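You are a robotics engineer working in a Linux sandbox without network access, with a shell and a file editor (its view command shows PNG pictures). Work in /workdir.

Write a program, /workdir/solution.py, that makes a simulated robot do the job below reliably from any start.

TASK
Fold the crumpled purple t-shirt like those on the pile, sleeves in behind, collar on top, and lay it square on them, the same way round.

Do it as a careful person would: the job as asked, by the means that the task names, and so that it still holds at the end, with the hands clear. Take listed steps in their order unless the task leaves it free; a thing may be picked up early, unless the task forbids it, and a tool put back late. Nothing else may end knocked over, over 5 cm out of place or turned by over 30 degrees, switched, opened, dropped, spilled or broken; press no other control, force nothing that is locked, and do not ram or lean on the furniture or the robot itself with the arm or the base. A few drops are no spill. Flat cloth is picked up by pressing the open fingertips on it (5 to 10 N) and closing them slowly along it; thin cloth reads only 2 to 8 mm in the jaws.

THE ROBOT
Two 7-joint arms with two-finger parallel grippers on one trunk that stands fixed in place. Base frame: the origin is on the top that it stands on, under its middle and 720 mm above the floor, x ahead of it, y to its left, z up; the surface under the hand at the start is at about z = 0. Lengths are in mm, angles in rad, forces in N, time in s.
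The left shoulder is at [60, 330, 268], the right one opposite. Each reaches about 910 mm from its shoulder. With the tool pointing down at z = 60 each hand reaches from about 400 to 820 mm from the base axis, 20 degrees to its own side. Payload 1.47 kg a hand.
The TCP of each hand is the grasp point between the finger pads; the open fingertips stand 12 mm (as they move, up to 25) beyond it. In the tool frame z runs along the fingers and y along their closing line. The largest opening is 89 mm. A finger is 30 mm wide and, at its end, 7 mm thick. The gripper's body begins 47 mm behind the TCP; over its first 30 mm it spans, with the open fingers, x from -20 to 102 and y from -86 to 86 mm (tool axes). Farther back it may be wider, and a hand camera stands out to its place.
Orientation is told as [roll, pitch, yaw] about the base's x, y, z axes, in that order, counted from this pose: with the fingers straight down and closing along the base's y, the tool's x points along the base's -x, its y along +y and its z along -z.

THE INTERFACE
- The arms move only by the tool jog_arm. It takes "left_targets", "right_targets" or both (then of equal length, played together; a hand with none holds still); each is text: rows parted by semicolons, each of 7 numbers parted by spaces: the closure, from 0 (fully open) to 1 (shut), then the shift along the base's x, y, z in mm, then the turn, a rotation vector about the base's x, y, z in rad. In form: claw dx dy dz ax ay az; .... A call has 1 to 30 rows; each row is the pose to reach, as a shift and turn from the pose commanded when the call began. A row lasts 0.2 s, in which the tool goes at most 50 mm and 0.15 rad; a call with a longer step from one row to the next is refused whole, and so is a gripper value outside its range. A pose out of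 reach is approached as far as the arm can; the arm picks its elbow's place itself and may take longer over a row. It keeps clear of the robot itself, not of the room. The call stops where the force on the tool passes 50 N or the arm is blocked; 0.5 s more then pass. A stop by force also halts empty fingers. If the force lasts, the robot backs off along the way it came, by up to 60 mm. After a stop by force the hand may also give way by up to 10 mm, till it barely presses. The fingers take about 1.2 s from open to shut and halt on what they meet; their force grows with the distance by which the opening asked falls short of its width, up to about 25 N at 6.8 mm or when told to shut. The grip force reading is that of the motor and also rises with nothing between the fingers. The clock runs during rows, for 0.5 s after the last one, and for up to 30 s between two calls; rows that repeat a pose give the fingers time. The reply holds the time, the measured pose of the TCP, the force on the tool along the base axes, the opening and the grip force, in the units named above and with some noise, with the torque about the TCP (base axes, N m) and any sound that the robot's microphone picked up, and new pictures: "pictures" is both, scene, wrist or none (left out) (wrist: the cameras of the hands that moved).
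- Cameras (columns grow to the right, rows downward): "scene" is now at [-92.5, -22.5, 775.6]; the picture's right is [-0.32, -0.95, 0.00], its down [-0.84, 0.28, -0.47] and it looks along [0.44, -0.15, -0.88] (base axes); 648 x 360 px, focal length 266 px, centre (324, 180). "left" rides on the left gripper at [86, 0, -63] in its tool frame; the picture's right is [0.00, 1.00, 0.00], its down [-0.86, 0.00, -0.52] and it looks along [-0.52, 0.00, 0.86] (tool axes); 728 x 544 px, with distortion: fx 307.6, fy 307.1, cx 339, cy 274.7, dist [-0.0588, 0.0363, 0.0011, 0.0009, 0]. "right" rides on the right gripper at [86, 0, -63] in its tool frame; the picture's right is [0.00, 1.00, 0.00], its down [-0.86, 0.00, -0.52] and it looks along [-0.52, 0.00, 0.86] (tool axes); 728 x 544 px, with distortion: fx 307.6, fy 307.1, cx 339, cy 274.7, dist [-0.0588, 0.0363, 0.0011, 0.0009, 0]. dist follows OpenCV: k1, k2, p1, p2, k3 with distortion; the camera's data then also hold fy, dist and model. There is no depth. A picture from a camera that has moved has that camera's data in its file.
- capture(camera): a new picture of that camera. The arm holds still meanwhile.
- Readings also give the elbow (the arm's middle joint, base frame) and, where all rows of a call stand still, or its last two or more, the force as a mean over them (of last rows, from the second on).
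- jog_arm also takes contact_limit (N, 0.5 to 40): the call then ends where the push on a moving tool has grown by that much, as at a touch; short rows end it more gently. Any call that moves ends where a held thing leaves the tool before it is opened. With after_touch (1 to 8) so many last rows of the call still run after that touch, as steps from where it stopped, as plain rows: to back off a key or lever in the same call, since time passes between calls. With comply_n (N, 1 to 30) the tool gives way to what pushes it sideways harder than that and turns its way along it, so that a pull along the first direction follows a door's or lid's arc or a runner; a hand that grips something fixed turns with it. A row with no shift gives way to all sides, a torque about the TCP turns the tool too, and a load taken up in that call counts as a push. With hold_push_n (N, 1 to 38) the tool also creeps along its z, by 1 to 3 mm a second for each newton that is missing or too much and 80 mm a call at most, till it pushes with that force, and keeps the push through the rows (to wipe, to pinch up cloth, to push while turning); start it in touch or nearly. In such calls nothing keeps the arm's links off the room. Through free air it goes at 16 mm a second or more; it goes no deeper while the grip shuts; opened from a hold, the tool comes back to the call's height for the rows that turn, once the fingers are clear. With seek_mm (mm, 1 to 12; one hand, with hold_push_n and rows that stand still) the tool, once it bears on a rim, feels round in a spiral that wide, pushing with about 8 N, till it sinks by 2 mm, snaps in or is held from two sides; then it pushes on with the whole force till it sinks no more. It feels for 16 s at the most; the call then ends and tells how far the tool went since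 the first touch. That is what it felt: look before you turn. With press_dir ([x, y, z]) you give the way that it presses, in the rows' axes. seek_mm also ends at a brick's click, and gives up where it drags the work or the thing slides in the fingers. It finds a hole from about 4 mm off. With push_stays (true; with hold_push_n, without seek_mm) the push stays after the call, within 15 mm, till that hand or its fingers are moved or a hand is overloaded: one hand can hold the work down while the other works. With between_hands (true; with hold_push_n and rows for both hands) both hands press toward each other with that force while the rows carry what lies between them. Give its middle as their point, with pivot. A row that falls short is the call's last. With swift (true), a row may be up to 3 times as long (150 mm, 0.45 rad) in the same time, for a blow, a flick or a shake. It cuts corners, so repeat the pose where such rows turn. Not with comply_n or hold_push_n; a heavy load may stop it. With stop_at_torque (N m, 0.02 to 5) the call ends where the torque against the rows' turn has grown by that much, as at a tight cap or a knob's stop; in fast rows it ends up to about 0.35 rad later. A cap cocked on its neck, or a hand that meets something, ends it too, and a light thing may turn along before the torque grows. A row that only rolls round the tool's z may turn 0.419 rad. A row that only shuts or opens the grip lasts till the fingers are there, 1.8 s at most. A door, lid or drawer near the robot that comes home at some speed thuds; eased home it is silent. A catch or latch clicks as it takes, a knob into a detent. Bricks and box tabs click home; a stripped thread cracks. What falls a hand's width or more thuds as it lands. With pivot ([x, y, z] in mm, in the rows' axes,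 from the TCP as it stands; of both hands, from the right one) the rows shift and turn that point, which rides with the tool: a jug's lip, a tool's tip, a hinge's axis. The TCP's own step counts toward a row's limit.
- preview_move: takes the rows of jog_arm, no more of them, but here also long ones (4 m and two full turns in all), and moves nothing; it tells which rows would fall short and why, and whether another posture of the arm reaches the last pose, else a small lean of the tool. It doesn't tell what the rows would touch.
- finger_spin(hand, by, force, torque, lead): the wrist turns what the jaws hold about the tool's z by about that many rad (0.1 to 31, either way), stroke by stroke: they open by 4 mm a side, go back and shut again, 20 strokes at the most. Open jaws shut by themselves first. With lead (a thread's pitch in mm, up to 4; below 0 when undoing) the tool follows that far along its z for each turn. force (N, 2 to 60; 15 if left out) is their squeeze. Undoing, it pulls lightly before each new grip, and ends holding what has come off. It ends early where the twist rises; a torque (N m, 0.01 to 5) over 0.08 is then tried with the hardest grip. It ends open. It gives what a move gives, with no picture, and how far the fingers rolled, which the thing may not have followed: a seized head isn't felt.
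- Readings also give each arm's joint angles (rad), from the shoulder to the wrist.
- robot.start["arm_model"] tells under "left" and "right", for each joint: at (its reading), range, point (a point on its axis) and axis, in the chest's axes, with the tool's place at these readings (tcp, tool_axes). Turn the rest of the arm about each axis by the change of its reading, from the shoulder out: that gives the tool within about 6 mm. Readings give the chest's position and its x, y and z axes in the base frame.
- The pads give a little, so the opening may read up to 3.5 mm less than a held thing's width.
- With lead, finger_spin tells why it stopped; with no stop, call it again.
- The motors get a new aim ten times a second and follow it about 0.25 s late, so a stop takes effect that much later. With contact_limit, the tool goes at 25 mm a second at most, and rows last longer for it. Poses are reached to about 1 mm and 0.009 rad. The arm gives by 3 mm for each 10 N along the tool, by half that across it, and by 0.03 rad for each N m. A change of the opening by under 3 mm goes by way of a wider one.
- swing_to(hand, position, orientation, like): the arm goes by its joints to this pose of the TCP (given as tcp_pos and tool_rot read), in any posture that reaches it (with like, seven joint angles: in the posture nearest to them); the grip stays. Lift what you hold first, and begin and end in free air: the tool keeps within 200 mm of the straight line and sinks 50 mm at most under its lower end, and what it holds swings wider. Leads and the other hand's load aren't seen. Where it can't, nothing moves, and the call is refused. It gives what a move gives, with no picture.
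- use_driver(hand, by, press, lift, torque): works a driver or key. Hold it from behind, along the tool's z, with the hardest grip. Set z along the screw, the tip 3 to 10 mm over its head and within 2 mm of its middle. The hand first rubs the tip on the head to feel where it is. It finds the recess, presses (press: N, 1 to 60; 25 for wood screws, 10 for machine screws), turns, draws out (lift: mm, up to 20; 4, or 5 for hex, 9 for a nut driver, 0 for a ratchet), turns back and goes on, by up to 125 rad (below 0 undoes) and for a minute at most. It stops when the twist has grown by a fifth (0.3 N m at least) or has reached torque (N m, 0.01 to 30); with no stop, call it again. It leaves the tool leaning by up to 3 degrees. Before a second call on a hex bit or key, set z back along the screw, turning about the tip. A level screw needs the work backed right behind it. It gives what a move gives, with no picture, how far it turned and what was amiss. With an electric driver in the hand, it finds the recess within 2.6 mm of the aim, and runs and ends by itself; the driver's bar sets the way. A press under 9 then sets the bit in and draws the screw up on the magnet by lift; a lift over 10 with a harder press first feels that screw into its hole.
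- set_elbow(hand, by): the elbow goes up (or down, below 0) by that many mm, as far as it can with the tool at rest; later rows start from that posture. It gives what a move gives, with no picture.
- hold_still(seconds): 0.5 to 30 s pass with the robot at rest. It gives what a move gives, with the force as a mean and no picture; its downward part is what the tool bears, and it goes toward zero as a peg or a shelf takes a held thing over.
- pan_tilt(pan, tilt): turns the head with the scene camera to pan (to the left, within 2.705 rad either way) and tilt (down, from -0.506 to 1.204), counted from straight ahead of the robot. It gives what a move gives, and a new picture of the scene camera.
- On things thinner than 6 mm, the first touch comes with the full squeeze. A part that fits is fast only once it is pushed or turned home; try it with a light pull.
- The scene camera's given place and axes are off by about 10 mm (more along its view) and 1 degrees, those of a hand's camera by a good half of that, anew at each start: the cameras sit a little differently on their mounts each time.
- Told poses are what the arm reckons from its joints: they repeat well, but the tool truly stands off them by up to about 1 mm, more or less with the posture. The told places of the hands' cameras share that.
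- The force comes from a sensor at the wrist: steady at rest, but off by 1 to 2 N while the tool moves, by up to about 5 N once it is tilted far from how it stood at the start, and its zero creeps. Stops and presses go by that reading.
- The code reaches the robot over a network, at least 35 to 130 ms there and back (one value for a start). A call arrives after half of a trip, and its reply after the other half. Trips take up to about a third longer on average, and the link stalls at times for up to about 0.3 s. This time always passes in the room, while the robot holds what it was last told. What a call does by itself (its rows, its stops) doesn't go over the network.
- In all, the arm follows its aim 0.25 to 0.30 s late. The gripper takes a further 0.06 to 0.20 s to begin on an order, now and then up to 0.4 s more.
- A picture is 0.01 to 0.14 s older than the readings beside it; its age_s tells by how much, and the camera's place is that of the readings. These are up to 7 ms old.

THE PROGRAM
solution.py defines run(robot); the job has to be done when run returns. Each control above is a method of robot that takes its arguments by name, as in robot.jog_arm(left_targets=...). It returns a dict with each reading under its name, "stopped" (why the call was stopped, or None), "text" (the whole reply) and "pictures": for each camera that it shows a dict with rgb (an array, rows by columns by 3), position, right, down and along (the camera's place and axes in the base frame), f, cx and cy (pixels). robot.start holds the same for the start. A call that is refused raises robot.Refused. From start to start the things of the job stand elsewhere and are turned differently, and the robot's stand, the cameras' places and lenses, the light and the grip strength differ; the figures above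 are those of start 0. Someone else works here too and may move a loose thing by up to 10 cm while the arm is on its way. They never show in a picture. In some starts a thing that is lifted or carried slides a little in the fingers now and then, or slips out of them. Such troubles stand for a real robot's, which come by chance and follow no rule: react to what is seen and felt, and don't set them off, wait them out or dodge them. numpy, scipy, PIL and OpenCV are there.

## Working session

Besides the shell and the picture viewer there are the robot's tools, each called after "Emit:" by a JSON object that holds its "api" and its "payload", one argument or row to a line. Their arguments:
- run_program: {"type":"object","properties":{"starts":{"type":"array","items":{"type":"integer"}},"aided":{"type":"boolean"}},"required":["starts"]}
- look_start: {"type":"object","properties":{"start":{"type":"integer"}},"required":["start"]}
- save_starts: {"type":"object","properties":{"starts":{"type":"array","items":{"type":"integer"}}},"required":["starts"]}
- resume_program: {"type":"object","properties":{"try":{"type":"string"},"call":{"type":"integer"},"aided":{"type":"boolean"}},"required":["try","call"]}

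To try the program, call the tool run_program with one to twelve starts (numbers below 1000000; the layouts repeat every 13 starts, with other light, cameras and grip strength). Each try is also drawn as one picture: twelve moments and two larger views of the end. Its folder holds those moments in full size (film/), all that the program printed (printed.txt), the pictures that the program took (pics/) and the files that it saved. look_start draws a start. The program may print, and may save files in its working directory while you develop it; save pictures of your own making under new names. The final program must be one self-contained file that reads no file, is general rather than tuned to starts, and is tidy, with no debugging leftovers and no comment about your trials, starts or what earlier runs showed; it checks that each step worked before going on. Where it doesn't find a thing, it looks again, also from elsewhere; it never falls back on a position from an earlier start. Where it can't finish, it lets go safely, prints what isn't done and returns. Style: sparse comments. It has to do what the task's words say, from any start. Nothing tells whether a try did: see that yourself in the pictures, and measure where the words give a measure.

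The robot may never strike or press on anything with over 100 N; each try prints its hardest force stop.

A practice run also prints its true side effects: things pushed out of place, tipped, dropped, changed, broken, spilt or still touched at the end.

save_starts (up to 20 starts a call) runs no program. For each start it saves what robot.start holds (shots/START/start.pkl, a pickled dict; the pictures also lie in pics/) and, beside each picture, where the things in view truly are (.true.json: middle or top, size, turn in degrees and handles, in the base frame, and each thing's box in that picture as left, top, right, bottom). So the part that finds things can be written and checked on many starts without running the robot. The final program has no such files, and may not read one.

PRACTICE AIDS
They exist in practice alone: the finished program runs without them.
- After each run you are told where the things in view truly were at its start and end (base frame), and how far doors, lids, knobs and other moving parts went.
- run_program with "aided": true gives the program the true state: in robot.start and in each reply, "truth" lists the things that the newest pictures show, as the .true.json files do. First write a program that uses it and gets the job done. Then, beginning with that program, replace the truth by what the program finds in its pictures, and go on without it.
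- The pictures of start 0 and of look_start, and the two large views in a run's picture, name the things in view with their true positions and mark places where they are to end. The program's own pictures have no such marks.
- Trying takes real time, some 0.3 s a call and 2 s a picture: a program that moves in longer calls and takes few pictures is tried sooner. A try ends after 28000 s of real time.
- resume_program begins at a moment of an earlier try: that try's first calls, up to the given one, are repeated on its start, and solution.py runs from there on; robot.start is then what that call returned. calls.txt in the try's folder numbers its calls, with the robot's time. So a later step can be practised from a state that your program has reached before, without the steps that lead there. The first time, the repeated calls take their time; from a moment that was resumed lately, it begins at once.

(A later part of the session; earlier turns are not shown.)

View /workdir/v/a.png

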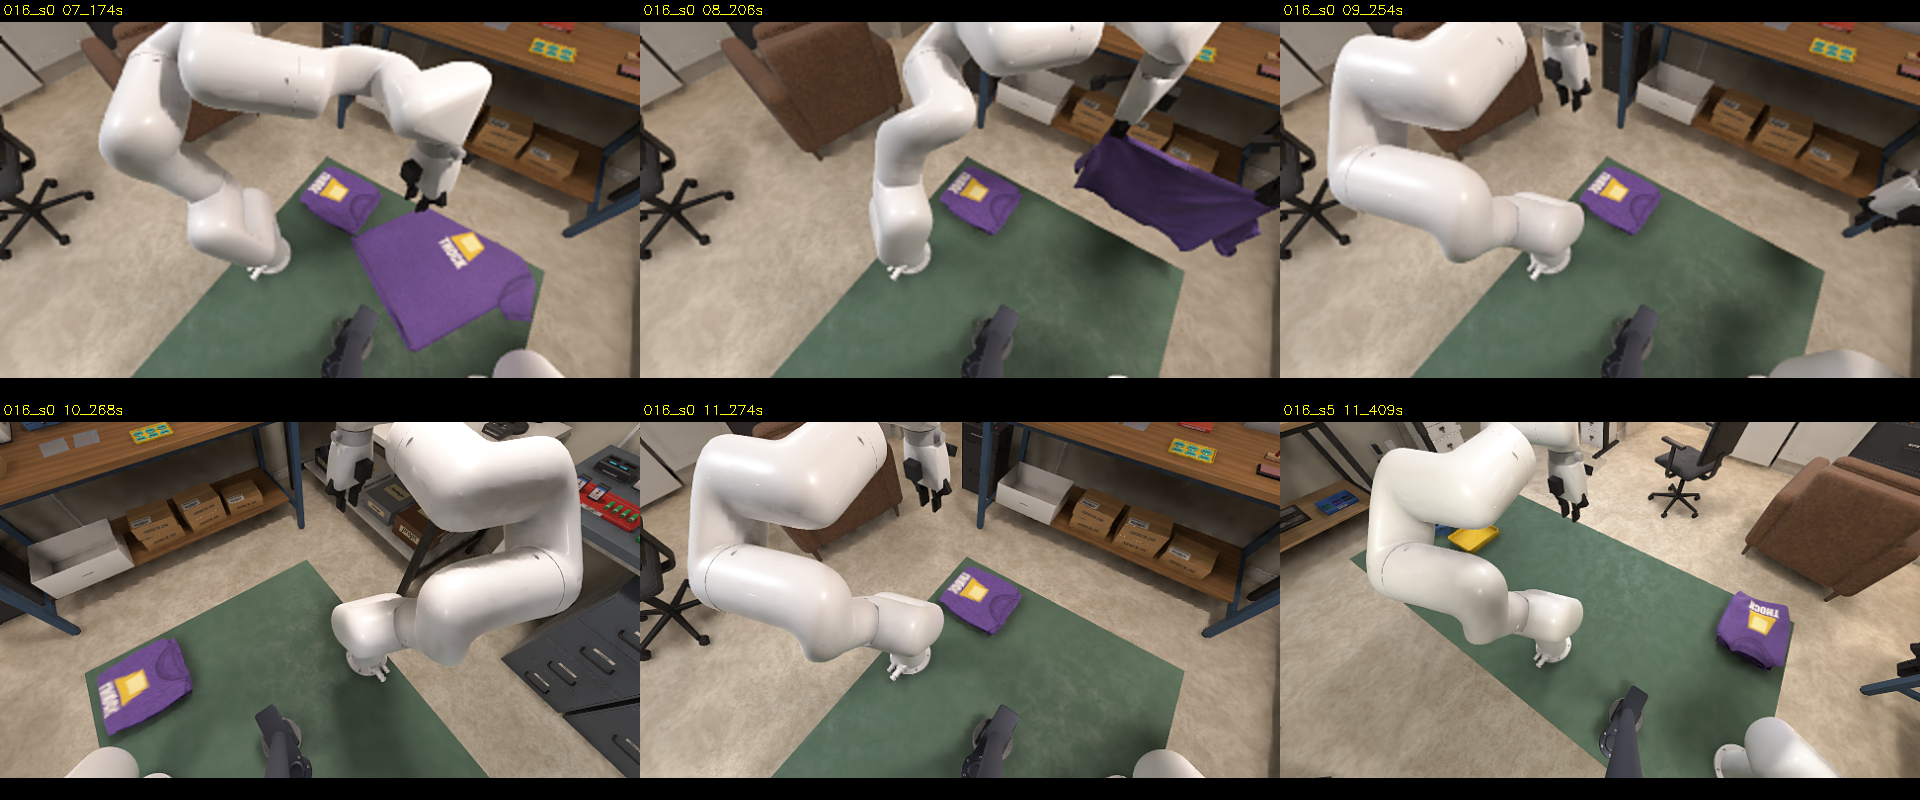

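```bash
cd /workdir && for k in 2 9 12; do grep -v "truth {" runs/016_start$k/log.txt | sed -n '/DID fold_sides/,$p' | cut -c1-170; ls runs/016_start$k/pics | grep png | tail -8 | tr '\n' ' '; done | cut -c1-200 | head -90
```

```text
DID fold_sides 234.0 293.2 
#117 swing_to real 1 t=295.0 L [394.3, 439.0, 193.7] g31.2 F[-0.3, 0.0, 0.0] q3=-0.54 q7=-1.06 R [606.6, -33.8, 244.9] g31.2 F[0.1, -0.2, 0.3] q3=0.02 q7=0.66 
#118 swing_to real 1 t=296.5 L [394.2, 439.3, 193.7] g31.2 F[0.0, -0.4, -0.2] q3=-0.54 q7=-1.07 R [519.7, -297.3, 300.5] g31.2 F[-0.1, -0.4, 0.3] q3=-0.01 q7=0.15 
#119 swing_to real 2 t=298.7 L [394.2, 439.3, 193.7] g31.2 F[-0.2, -0.2, -0.1] q3=-0.54 q7=-1.06 R [340.5, -429.5, 355.2] g31.2 F[0.2, -0.4, 0.3] q3=-0.01 q7=-0.34 
#120 swing_to real 3 t=302.3 L [371.6, 248.7, 287.8] g31.2 F[-0.7, 0.2, 0.4] q3=-0.01 q7=1.38 R [340.5, -429.5, 355.2] g31.2 F[0.1, -0.2, 0.4] q3=-0.01 q7=-0.34 
   >> taken
   truth pile [413.0, 301.0, 31.0] -132.0
   truth pile [416.0, 303.0, 10.0] -135.0
inspect [-120.01 -133.78] [104.09 130.47] [(array([-3.61, -9.42]), np.float64(0.0719786508878073))]
#122 swing_to real 2 t=305.6 L [534.7, 188.0, 188.7] g31.2 F[-0.3, -0.4, -0.2] q3=-0.03 q7=-0.46 R [340.6, -429.5, 355.2] g31.2 F[0.2, -0.1, 0.5] q3=-0.01 q7=-0.34 
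#123 swing_to real 2 t=308.0 L [534.7, 188.0, 189.0] g31.2 F[0.1, -0.1, -0.1] q3=-0.03 q7=-0.46 R [340.2, -430.0, 524.7] g31.2 F[-0.1, -0.1, 0.5] q3=-0.02 q7=-0.34 
#124 jog_arm real 2 t=309.7 L [534.7, 188.0, 188.9] g88.8 F[-0.1, -0.1, -0.1] q3=-0.03 q7=-0.46 R [340.2, -429.9, 524.7] g31.2 F[-0.1, -0.1, 0.3] q3=-0.02 q7=-0.34 
#125 jog_arm real 1 t=311.4 L [535.3, 187.5, 19.1] g88.8 F[-0.3, -0.3, 0.2] q3=-0.01 q7=-0.47 R [340.2, -429.9, 524.7] g31.2 F[-0.1, -0.2, 0.3] q3=-0.02 q7=-0.34 
#126 jog_arm real 36 t=314.9 L [381.0, 330.3, 19.1] g88.8 F[0.7, -1.4, 1.1] q3=-0.10 q7=-0.76 R [340.2, -429.9, 524.7] g31.2 F[0.0, -0.4, 0.4] q3=-0.02 q7=-0.34 
#127 jog_arm real 8 t=316.7 L [398.1, 316.1, 188.8] g88.8 F[-0.5, -0.1, -0.3] q3=-0.07 q7=-0.68 R [340.2, -429.8, 524.7] g31.2 F[-0.1, -0.2, 0.4] q3=-0.02 q7=-0.34 
#128 swing_to real 3 t=321.1 L [334.8, 378.9, 288.0] g88.8 F[-0.4, -0.8, -0.1] q3=0.03 q7=2.42 R [340.2, -429.9, 524.7] g31.2 F[0.1, 0.0, 0.4] q3=-0.02 q7=-0.34 
#129 swing_to real 2 t=322.8 L [334.9, 378.8, 288.0] g88.8 F[-0.2, -0.6, 0.0] q3=0.03 q7=2.42 R [340.2, -430.1, 355.1] g31.2 F[0.0, -0.4, 0.6] q3=-0.01 q7=-0.34 
   >> taken
   truth pile [280.0, 423.0, 31.0] -133.0
   truth pile [286.0, 420.0, 10.0] -135.0
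#131 swing_to real 4 t=328.4 L [259.0, 469.5, 287.8] g88.8 F[0.2, -0.3, -0.2] q3=-0.02 q7=-1.58 R [340.3, -430.1, 354.6] g31.2 F[0.2, -0.1, 0.4] q3=-0.01 q7=-0.34 
   >> taken
   truth pile [280.0, 423.0, 31.0] -133.0
   truth pile [286.0, 420.0, 10.0] -135.0
#133 swing_to real 4 t=334.0 L [339.0, 359.4, 287.6] g88.8 F[-0.6, -0.6, 0.1] q3=0.03 q7=2.48 R [340.3, -430.1, 354.6] g31.2 F[-0.2, -0.3, 0.7] q3=-0.01 q7=-0.34 
   >> taken
   truth pile [280.0, 423.0, 31.0] -133.0
   truth pile [286.0, 420.0, 10.0] -135.0
the pile was not found
#135 swing_to real 3 t=338.2 L [340.2, 430.9, 354.4] g88.8 F[0.0, -0.2, 0.0] q3=-0.02 q7=-0.33 R [340.3, -430.0, 354.6] g31.2 F[-0.2, -0.2, 0.6] q3=-0.01 q7=-0.34 
cpu 11.636254217
118_right.png 123_left.png 133_left.png 138_left.png 151_left.png 161_left.png 163_left.png 165_left.png DID fold_sides 283.6 351.5 
#162 swing_to real 2 t=353.3 L [498.9, 295.0, 194.1] g30.8 F[0.3, 0.3, 0.0] q3=-0.48 q7=-0.87 R [615.9, -128.9, 246.6] g30.8 F[-0.1, -0.6, -1.0] q3=0.02 q7=0.69 
#163 swing_to real 2 t=355.5 L [499.4, 294.9, 195.0] g30.8 F[0.2, 0.2, -0.1] q3=-0.48 q7=-0.87 R [506.3, -329.7, 301.2] g30.8 F[0.6, -0.5, -0.8] q3=0.01 q7=0.16 
#164 swing_to real 1 t=357.7 L [499.5, 294.6, 194.8] g30.8 F[0.4, 0.3, -0.1] q3=-0.48 q7=-0.87 R [340.6, -429.7, 355.0] g30.8 F[0.5, -0.2, -0.8] q3=-0.01 q7=-0.34 
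#165 swing_to real 2 t=361.2 L [458.8, 107.9, 287.1] g30.8 F[0.0, 0.4, 0.2] q3=0.06 q7=1.42 R [340.5, -429.7, 355.1] g30.8 F[0.7, -0.2, -0.9] q3=-0.01 q7=-0.34 
   >> taken
   truth pile [512.0, 153.0, 31.0] -136.0
   truth pile [512.0, 152.0, 10.0] -139.0
inspect [-119.19 -134.41] [115.28 128.  ] [(array([  0.7 , -16.76]), np.float64(-0.05821818431218473))]
#167 swing_to real 3 t=365.8 L [398.4, 49.8, 188.1] g30.8 F[0.2, 0.2, 0.1] q3=-0.00 q7=-1.71 R [340.5, -429.6, 355.1] g30.8 F[0.5, -0.5, -0.7] q3=-0.01 q7=-0.34 
#168 swing_to real 2 t=368.2 L [398.5, 49.9, 188.2] g30.8 F[0.3, 0.2, 0.1] q3=-0.00 q7=-1.71 R [340.1, -429.7, 524.8] g30.8 F[0.9, -0.7, -1.0] q3=-0.02 q7=-0.33 
#169 jog_arm real 2 t=370.0 L [398.5, 49.8, 188.2] g88.8 F[0.3, 0.2, 0.4] q3=-0.00 q7=-1.71 R [340.2, -429.6, 524.8] g30.8 F[0.8, -0.7, -0.8] q3=-0.02 q7=-0.33 
#170 jog_arm real 1 t=371.6 L [398.9, 50.2, 19.4] g88.8 F[0.2, 0.4, 0.4] q3=0.02 q7=-1.70 R [340.2, -429.6, 524.8] g30.8 F[0.9, -0.5, -1.0] q3=-0.02 q7=-0.33 
#171 jog_arm real 21 t=374.0 L [501.9, 143.4, 18.8] g88.8 F[-1.1, 0.3, 0.6] q3=-0.02 q7=-2.02 R [340.2, -429.6, 524.8] g30.8 F[0.7, -0.7, -0.7] q3=-0.02 q7=-0.33 
#172 jog_arm real 4 t=375.8 L [486.0, 129.9, 189.4] g88.8 F[-0.1, 0.4, -0.3] q3=0.01 q7=-1.97 R [340.2, -429.5, 524.8] g30.8 F[0.8, -0.3, -0.5] q3=-0.02 q7=-0.33 
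#173 swing_to real 3 t=380.1 L [539.7, 182.2, 287.3] g88.8 F[0.3, 0.2, 0.0] q3=-0.01 q7=1.20 R [340.2, -429.6, 524.8] g30.8 F[0.8, -0.8, -1.0] q3=-0.02 q7=-0.33 
#174 swing_to real 2 t=381.7 L [539.8, 182.2, 287.3] g88.8 F[0.2, 0.4, -0.2] q3=-0.01 q7=1.20 R [339.6, -430.0, 354.4] g30.8 F[0.1, -0.3, -0.7] q3=-0.01 q7=-0.34 
   >> taken
   truth pile [589.0, 229.0, 31.0] -134.0
   truth pile [587.0, 227.0, 10.0] -136.0
#176 swing_to real 1 t=383.7 L [548.5, 158.6, 288.3] g88.8 F[0.2, 0.4, -0.3] q3=0.02 q7=1.41 R [339.8, -430.0, 354.6] g30.8 F[0.3, -0.2, -0.8] q3=-0.01 q7=-0.34 
   >> taken
   truth pile [589.0, 229.0, 31.0] -134.0
   truth pile [587.0, 227.0, 10.0] -136.0
#178 swing_to real 1 t=385.7 L [541.1, 165.9, 287.9] g88.8 F[0.1, 0.5, -0.2] q3=0.01 q7=1.22 R [339.7, -430.0, 354.7] g30.8 F[0.2, -0.4, -0.9] q3=-0.01 q7=-0.34 
   >> taken
   truth pile [589.0, 229.0, 31.0] -134.0
   truth pile [587.0, 227.0, 10.0] -136.0
the pile was not found
#180 swing_to real 2 t=388.6 L [697.6, 104.6, 189.1] g88.8 F[0.2, 0.0, 0.0] q3=0.01 q7=-0.49 R [339.8, -430.0, 354.6] g30.8 F[0.0, -0.4, -0.8] q3=-0.01 q7=-0.34 
#181 swing_to real 1 t=390.2 L [697.6, 104.8, 189.0] g88.8 F[0.1, 0.4, 0.2] q3=0.01 q7=-0.49 R [340.3, -430.1, 525.0] g30.8 F[0.7, -0.2, -0.4] q3=-0.01 q7=-0.34 
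#182 jog_arm real 1 t=391.0 L [697.6, 104.8, 189.0] g88.8 F[0.1, 0.4, 0.2] q3=0.01 q7=-0.49 R [340.3, -430.4, 524.9] g30.8 F[0.6, -0.2, -0.8] q3=-0.01 q7=-0.34 
#183 jog_arm real 1 t=392.7 L [699.7, 104.8, 17.9] g88.8 F[0.1, 0.3, -0.1] q3=0.02 q7=-0.48 R [340.2, -430.4, 525.0] g30.8 F[0.6, -0.6, -0.6] q3=-0.01 q7=-0.34 
#184 jog_arm real 65 t=398.3 L [441.1, 389.7, 20.1] g88.8 F[1.5, -1.3, 2.3] q3=-0.04 q7=-1.02 R [340.2, -430.3, 525.0] g30.8 F[0.2, -0.3, -1.0] q3=-0.01 q7=-0.34 
#185 jog_arm real 6 t=399.9 L [454.5, 375.2, 188.9] g88.8 F[0.2, -0.1, 0.0] q3=-0.04 q7=-0.94 R [340.2, -430.3, 525.0] g30.8 F[0.7, -0.3, -0.5] q3=-0.01 q7=-0.34 
#186 swing_to real 3 t=404.2 L [393.8, 437.1, 288.7] g88.8 F[0.2, 0.5, -0.1] q3=0.04 q7=2.15 R [340.2, -430.3, 525.0] g30.8 F[0.5, -0.2, -0.6] q3=-0.01 q7=-0.34 
#187 swing_to real 1 t=405.8 L [393.8, 437.0, 288.6] g88.8 F[0.3, 0.5, -0.1] q3=0.04 q7=2.15 R [340.1, -430.1, 354.5] g30.8 F[0.4, -0.2, -1.2] q3=-0.02 q7=-0.33 
   >> taken
   truth pile [351.0, 495.0, 31.0] -137.0
   truth pile [350.0, 487.0, 10.0] -140.0
#189 swing_to real 1 t=406.8 L [395.7, 427.9, 288.4] g88.8 F[0.2, 0.3, -0.1] q3=0.01 q7=2.18 R [340.2, -430.1, 354.7] g30.8 F[0.6, -0.3, -0.7] q3=-0.02 q7=-0.33 
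   >> taken
   truth pile [351.0, 495.0, 31.0] -137.0
   truth pile [350.0, 487.0, 10.0] -140.0
   >> taken
   truth pile [351.0, 495.0, 31.0] -137.0
   truth pile [350.0, 487.0, 10.0] -140.0
the pile was not found
#192 swing_to real 3 t=410.7 L [340.2, 429.5, 355.3] g88.8 F[-0.1, 0.0, -0.1] q3=-0.01 q7=-0.34 R [340.2, -430.1, 354.7] g30.8 F[0.2, -0.6, -0.6] q3=-0.02 q7=-0.33 
cpu 14.086482797
189_left.png 201_left.png 211_left.png 213_left.png 215_left.png 225_left.png 227_left.png 228_left.png DID fold_sides 374.0 426.8 
#181 swing_to real 1 t=428.4 L [557.6, 44.8, 248.0] g31.5 F[0.3, -0.5, -0.2] q3=0.02 q7=0.52 R [666.9, -263.9, 194.4] g31.5 F[-0.4, 0.3, 1.1] q3=-0.12 q7=0.09 
#182 swing_to real 1 t=430.5 L [494.7, 291.3, 301.9] g31.5 F[0.2, -0.1, -0.1] q3=0.00 q7=0.04 R [667.3, -264.3, 194.2] g31.5 F[-0.1, 0.1, 1.0] q3=-0.12 q7=0.09 
#183 swing_to real 1 t=431.7 L [340.5, 429.9, 355.8] g31.5 F[0.1, -0.7, 0.1] q3=-0.01 q7=-0.34 R [667.3, -264.2, 194.3] g31.5 F[-0.4, 0.2, 0.7] q3=-0.12 q7=0.09 
#184 swing_to real 2 t=434.7 L [341.0, 429.0, 355.5] g31.5 F[0.1, -0.1, -0.2] q3=-0.01 q7=-0.34 R [562.5, -105.3, 287.6] g31.5 F[-0.1, 0.1, 0.5] q3=-0.01 q7=2.12 
   >> taken
   truth pile [563.0, -177.0, 31.0] 87.0
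   truth pile [565.0, -176.0, 10.0] 85.0
inspect [-111.65 -141.6 ] [111.29 122.44] [(array([  1.85, -20.5 ]), np.float64(0.052010634734925176))]
```

```bash
cd /workdir; ls; wc -l src/*; cat build.sh; cat src/a_arm.py
```

```text
build.sh
dev
dry5.py
dry7.py
dry8.py
dry9.py
fake.py
fin.py
lg.sh
mkset.py
mont.py
pics
rounds.py
runs
set.pkl
shots
solution.py
src
src_015
start0
summ.sh
t1.py
t2.py
t3.py
tcal.py
tcal2.py
tcal3.py
tools.py
trec.py
trec2.py
troom.py
troom2.py
tsee.py
tv.py
v
wall.sh
world.py
  284 src/a_arm.py
  325 src/b_see.py
  189 src/c_plan.py
  448 src/d_job.py
   33 src/p1.py
   72 src/z_dbg.py
 1351 total
cat src/a_arm.py src/b_see.py src/c_plan.py src/d_job.py ${1-src/z_dbg.py} > solution.py; python -m pyflakes solution.py 2>/dev/null; python -c "import ast;ast.parse(open(\"solution.py\").read())"
"""Spreads a crumpled t-shirt, folds it in half, then folds its sides under while laying it on the pile."""
import itertools

import cv2
import numpy as np
from scipy.optimize import least_squares
from scipy.spatial.transform import Rotation

HANDS = ('left', 'right')
LEFT, RIGHT = 0, 1
BOTH = (LEFT, RIGHT)
SIDES = np.array([1.0, -1.0])
SHOULDERS = np.array([[60.0, 330, 268], [60, -330, 268]])
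TIP, WRIST, WRIST_OFFSET, UPPER_ARM, FOREARM = 25, 272, 76, 297.7, 351.2
RADII = np.array([65, 65, 60, 70, 55, 55, 60, 50, 48, 40, 40, 32, 25])

# A hand's state: fingertip x, y, z, the bearing of its camera, and the lean (x, y) of its fingers.
ASIDE = np.array([[340, y, 330, 0, 0, 0] for y in (430, -430)], float)


class Failed(Exception):
    pass


def dot(a, b):
    return np.einsum('...i,...i', a, b)


def norm(a):
    return np.sqrt(dot(a, a))


def unit(a):
    return a / np.maximum(norm(a), 1e-9)[..., None]


def perp(a):
    return a[..., ::-1] * [-1, 1]


def heading(angle):
    return np.stack([np.cos(angle), np.sin(angle)], -1)


def bearing(a):
    return np.arctan2(a[..., 1], a[..., 0])


def wrap(angle):
    return (angle + np.pi) % (2 * np.pi) - np.pi


def join(*parts):
    """Stacks arrays side by side along their last axis, broadcasting the others."""
    parts = [np.atleast_1d(p) for p in parts]
    shape = np.broadcast_shapes(*(p.shape[:-1] for p in parts))
    return np.concatenate([np.broadcast_to(p, shape + p.shape[-1:]) for p in parts], -1, dtype=float)


def column(a):
    return np.asarray(a)[..., None]


def excess(value, easy, limit):
    """0 up to easy, 1 at the limit."""
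    return np.maximum((value - easy) / (limit - easy), 0) ** 2


def turn_about(axis, a, b):
    return np.arctan2(dot(np.cross(a, b), axis), dot(a, b))


class Arm:
    """Elbow-up postures of one arm for an array of states; the fingers lean further where the reach needs it."""

    def __init__(self, hand, state):
        tip, lean = state[..., :3], state[..., 4:]
        shoulder = SHOULDERS[hand]
        out = unit((tip - shoulder)[..., :2])
        for i in range(7):
            angle = column(norm(lean))
            z = join(lean * np.sinc(angle / np.pi), -np.cos(angle))
            wrist = tip - shoulder - WRIST * z
            u = join(-z[..., 2:] * out, column(dot(z[..., :2], out)))
            radius = dot(wrist[..., :2], out)
            if i < 6:
                more = np.maximum(norm(wrist - WRIST_OFFSET * u) - 585, 0) - np.maximum(220 - radius, 0)
                lean = lean + out * column(np.clip(more / 260, -0.3, 0.3))
        for _ in range(3):
            joint = wrist - WRIST_OFFSET * u
            reach, radial = norm(joint), unit(joint[..., :2])
            pitch = np.arctan2(norm(joint[..., :2]), joint[..., 2])
            upper, fore = (np.arccos(np.clip((a * a + reach ** 2 - b * b) / (2 * a * reach), -1, 1))
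                           for a, b in ((UPPER_ARM, FOREARM), (FOREARM, UPPER_ARM)))
            upper, fore = pitch - upper, pitch + fore + 0.2225
            f = join(radial * column(np.sin(fore)), column(np.cos(fore)))
            u = unit(f - z * column(dot(f, z)))
        x = join(heading(state[..., 3]), 0)
        x = x - column(dot(x, z) / (1 - z[..., 2])) * (z - [0, 0, 1])
        y = np.cross(z, x)
        twist = turn_about(f, join(perp(radial), 0), np.cross(f, z))
        bend, roll = np.arccos(np.clip(dot(f, z), -1, 1)), turn_about(z, u, x)
        sign = -SIDES[hand]
        self.joints = np.stack([sign * bearing(radial), upper - 0.1773, 0 * bend, fore - upper + 0.1773,
                                sign * twist, bend, sign * roll], -1)
        self.tcp, self.axes, self.extra_lean = tip - TIP * z, np.stack([x, y, z], -1), lean - state[..., 4:]
        elbow = UPPER_ARM * join(radial * column(np.sin(upper)), column(np.cos(upper)))
        self.balls = shoulder + np.stack(
            [0 * z - [0, 0, 150], 0 * z, elbow / 2, elbow, joint - 235 * f, joint - 120 * f, joint, wrist + 30 * z,
             wrist + 110 * z, wrist + 165 * z + 35 * y, wrist + 165 * z - 35 * y, wrist + 175 * z + 75 * x,
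             wrist + 240 * z], -2)
        pole = (norm(self.balls[..., 3:, :2]) - RADII[3:]).min(-1) - 55
        self.strain = (excess(reach, 590, 635) + excess(radius, 215, 175) + excess(np.abs(roll), 2.4, 2.9)
                       + excess(bend, 0.55, 0.2) + excess(np.abs(twist), 1.2, 2.2) + 2 * excess(pole, 45, 5)
                       + excess(norm(self.extra_lean), 0, 2.0) + excess(norm((tip - shoulder)[..., :2]), 200, 155)
                       + excess(self.joints[..., 0], 1.2, 1.55))


def clash(left, right):
    gaps = [(norm(right.balls - left.balls[..., i:i + 1, :]) - RADII).min(-1) - r for i, r in enumerate(RADII)]
    return excess(np.min(gaps, 0), 55, 8)


def axis_of(left, right):
    """Bearing from the right hand to the left, on the branch where the arms don't cross."""
    return wrap(bearing(left - right) - np.pi / 2) + np.pi / 2


def two(left, right, z, cameras, lean=(0, 0)):
    """States of both hands; cameras are counted from the line between them, and close hands lean apart."""
    axis, span = axis_of(left, right), norm(left - right)
    inward = sum(np.cos(c) * side < -0.5 for c, side in zip(cameras, SIDES))
    apart = column(np.clip((240 + 40 * inward - span) / 450, 0, 0.3)) * heading(axis)
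    return np.stack([join(p, column(z), column(axis + c), lean - side * apart)
                     for p, c, side in zip((left, right), cameras, SIDES)], -2)


def one(hand, at, z, camera, lean=(0, 0)):
    """States with one hand at work and the other aside."""
    state = join(at, column(z), column(camera), lean)
    return np.stack([state if h == hand else np.broadcast_to(ASIDE[h], state.shape) for h in BOTH], -2)


def blend(a, b, t, hands):
    """States on the way from a to b; two hands turn together about their middle."""
    state = a + (b - a) * np.reshape(t, (-1,) + (1,) * max(a.ndim, b.ndim))
    if len(hands) == 2:
        ends = [(k[..., LEFT, :2], k[..., RIGHT, :2]) for k in np.broadcast_arrays(a, b)]
        axis, span = (np.multiply.outer(t, q - p) + p
                      for p, q in ([axis_of(*e) for e in ends], [norm(e[0] - e[1]) for e in ends]))
        half = column(span / 2) * heading(axis)
        state[..., :2] = state[..., :2].mean(-2, keepdims=True) + half[..., None, :] * SIDES[:, None]
    return state


def effort(hands, keys, relief=None, pinch=True):
    """How hard it is to pass through these states; above about 1 a limit is near."""
    keys = np.broadcast_arrays(*keys)
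    path = [keys[0][None]]
    for a, b in zip(keys, keys[1:]):
        path.append(blend(a, b, np.linspace(0, 1, 4 if np.abs(a - b).max() > 330 else 2)[1:], hands))
    path = np.concatenate(path)
    arms = [Arm(h, path[..., h, :] if h in hands else path[..., h, :].reshape(-1, 6)[0]) for h in BOTH]
    cost = clash(*arms)
    if len(hands) == 2:
        cost += excess(np.abs(axis_of(path[..., LEFT, :2], path[..., RIGHT, :2]) - np.pi / 2), 1.3, 1.9)
    for h in hands:
        arm, state = arms[h], path[..., h, :]
        cost += arm.strain + (state[..., 2] < 75) * excess(norm(arm.extra_lean), 0.1, 0.75)
        cost[1:] += 9 * (np.abs(np.diff(arm.joints[..., 6], axis=0)) > np.pi)
        if relief:
            body = arm.balls[..., 9:12, :]
            cost += excess((body[..., 2] - RADII[9:12] - relief(body)).min(-1), 18, -2)
            cost += excess(state[..., 2] - relief(state), -10, -35)
        if pinch:
            cost[0] += excess(np.abs(arm.axes[0, ..., 2, 1]), 0.03, 0.3)
    return cost.max(0) + 0.3 * cost.mean(0)


def swing_path(hand, a, b, n):
    """States from a to b, round the arm's own base."""
    def polar(s):
        d = s[:2] - SHOULDERS[hand, :2]
        return np.array([norm(d), bearing(d), s[2], wrap(s[3] - bearing(d)), s[4], s[5]])
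    p = np.linspace(polar(a), polar(b), n + 1)
    return join(SHOULDERS[hand, :2] + p[:, :1] * heading(p[:, 1]), p[:, 2:3], p[:, 3:4] + p[:, 1:2], p[:, 4:])


class Body:
    """Moves the arms and keeps their newest readings."""
    DOWN = np.diag([-1.0, 1, -1])

    def __init__(self, robot):
        self.robot, self.now = robot, robot.start
        self.claws = [float(np.clip(1 - self.read(h, 'finger_gap') / 89, 0, 1)) for h in BOTH]

    def read(self, hand, name):
        return np.asarray(self.now[f'{HANDS[hand]}_{name}'], float)

    def call(self, name, **arguments):
        try:
            reply = getattr(self.robot, name)(**arguments)
        except self.robot.Refused as refusal:
            raise Failed(f'{name} was refused: {refusal}')
        if 'left_tcp_pos' in reply:
            self.now = reply
        return reply

    def axes(self, hand):
        return Rotation.from_euler('xyz', self.read(hand, 'tool_rot')).as_matrix() @ self.DOWN

    def state(self):
        rows = []
        for h in BOTH:
            x, _, z = self.axes(h).T
            level = x + x[2] / (1 - z[2]) * (z - [0, 0, 1])
            rows.append([*(self.read(h, 'tcp_pos') + TIP * z), bearing(level),
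                         *(unit(z[:2]) * np.arccos(np.clip(-z[2], -1, 1)))])
        return np.array(rows)

    def swing(self, hand, state):
        arm = Arm(hand, state)
        orientation = Rotation.from_matrix(arm.axes @ self.DOWN).as_euler('xyz')
        try:
            reply = self.call('swing_to', hand=HANDS[hand], position=arm.tcp.tolist(),
                              orientation=orientation.tolist(), like=np.clip(arm.joints, -3, 3).tolist())
        except Failed:
            reply = self.glide((hand,), [np.array([state, state])], step=45)
        if reply['stopped']:
            raise Failed(f'a swing was stopped: {reply["stopped"]}')

    def travel(self, goal, detour=True):
        """Takes the empty hands to the goal through free air, one after the other."""
        now = self.state()
        left, right = (Arm(h, swing_path(h, now[h], goal[h], 10)[1:]) for h in BOTH)
        risks = [max(clash(left, Arm(RIGHT, r[RIGHT])).max(), clash(Arm(LEFT, l[LEFT]), right).max())
                 for l, r in ((goal, now), (now, goal))]
        if min(risks) > 0.6 and detour:
            self.travel(ASIDE, False)
            return self.travel(goal, False)
        for h in BOTH if risks[0] <= risks[1] else BOTH[::-1]:
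            way = norm(goal[h, :3] - now[h, :3]) + 270 * norm(goal[h, 4:] - now[h, 4:])
            if way > 8 or abs(wrap(goal[h, 3] - now[h, 3])) > 0.05:
                for state in swing_path(h, now[h], goal[h], int(way / 330) + 1)[1:]:
                    self.swing(h, state)

    def jog(self, hands, rows, **options):
        """Plays rows of (closure, tcp, axes) for each hand."""
        base = {h: (self.read(h, 'tcp_pos'), self.axes(h)) for h in hands}
        for first in range(0, len(rows[hands[0]]), 30):
            targets = {}
            for h in hands:
                part, (p0, r0) = rows[h][first:first + 30], base[h]
                targets[f'{HANDS[h]}_targets'] = ';'.join(
                    ' '.join(f'{v:.4f}' for v in (c, *(p - p0), *Rotation.from_matrix(r @ r0.T).as_rotvec()))
                    for c, p, r in part)
                self.claws[h], base[h] = part[-1][0], part[-1][1:]
            reply = self.call('jog_arm', **targets, **options)
            if reply['stopped']:
                raise Failed(f'a move was stopped: {reply["stopped"]}')
            if 'hold_push_n' not in options and any(norm(self.read(h, 'tcp_pos') - base[h][0]) > 20 for h in hands):
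                raise Failed('a move fell short')
        return reply

    def glide(self, hands, keys, claw=None, step=32, rest=0, **options):
        """Moves the hands together through the given states."""
        last, rows = self.state(), {h: [] for h in hands}
        last[:, 3] = keys[0][:, 3] + wrap(last[:, 3] - keys[0][:, 3])
        for key in keys:
            t = np.linspace(0, 1, 41)
            arms = [Arm(h, blend(last, key, t, hands)[:, h]) for h in hands]
            pace = np.max([np.maximum(norm(np.diff(a.tcp, axis=0)) / step,
                                      norm(np.diff(a.axes, axis=0).reshape(-1, 9)) / 0.16) for a in arms], 0)
            done = np.r_[0, np.cumsum(pace + 1e-6)]
            t = np.interp(np.linspace(0, done[-1], int(done[-1]) + 2)[1:], done, t)
            for h in hands:
                arm = Arm(h, blend(last, key, t, hands)[:, h])
                rows[h] += [(self.claws[h] if claw is None else claw, p, r) for p, r in zip(arm.tcp, arm.axes)]
            last = key
        return self.jog(hands, {h: rows[h] + rows[h][-1:] * rest for h in hands}, **options)

    def grip(self, hands, closures, **options):
        return self.jog(hands, {h: [(c, self.read(h, 'tcp_pos'), self.axes(h)) for c in closures] for h in hands},
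                        **options)
```

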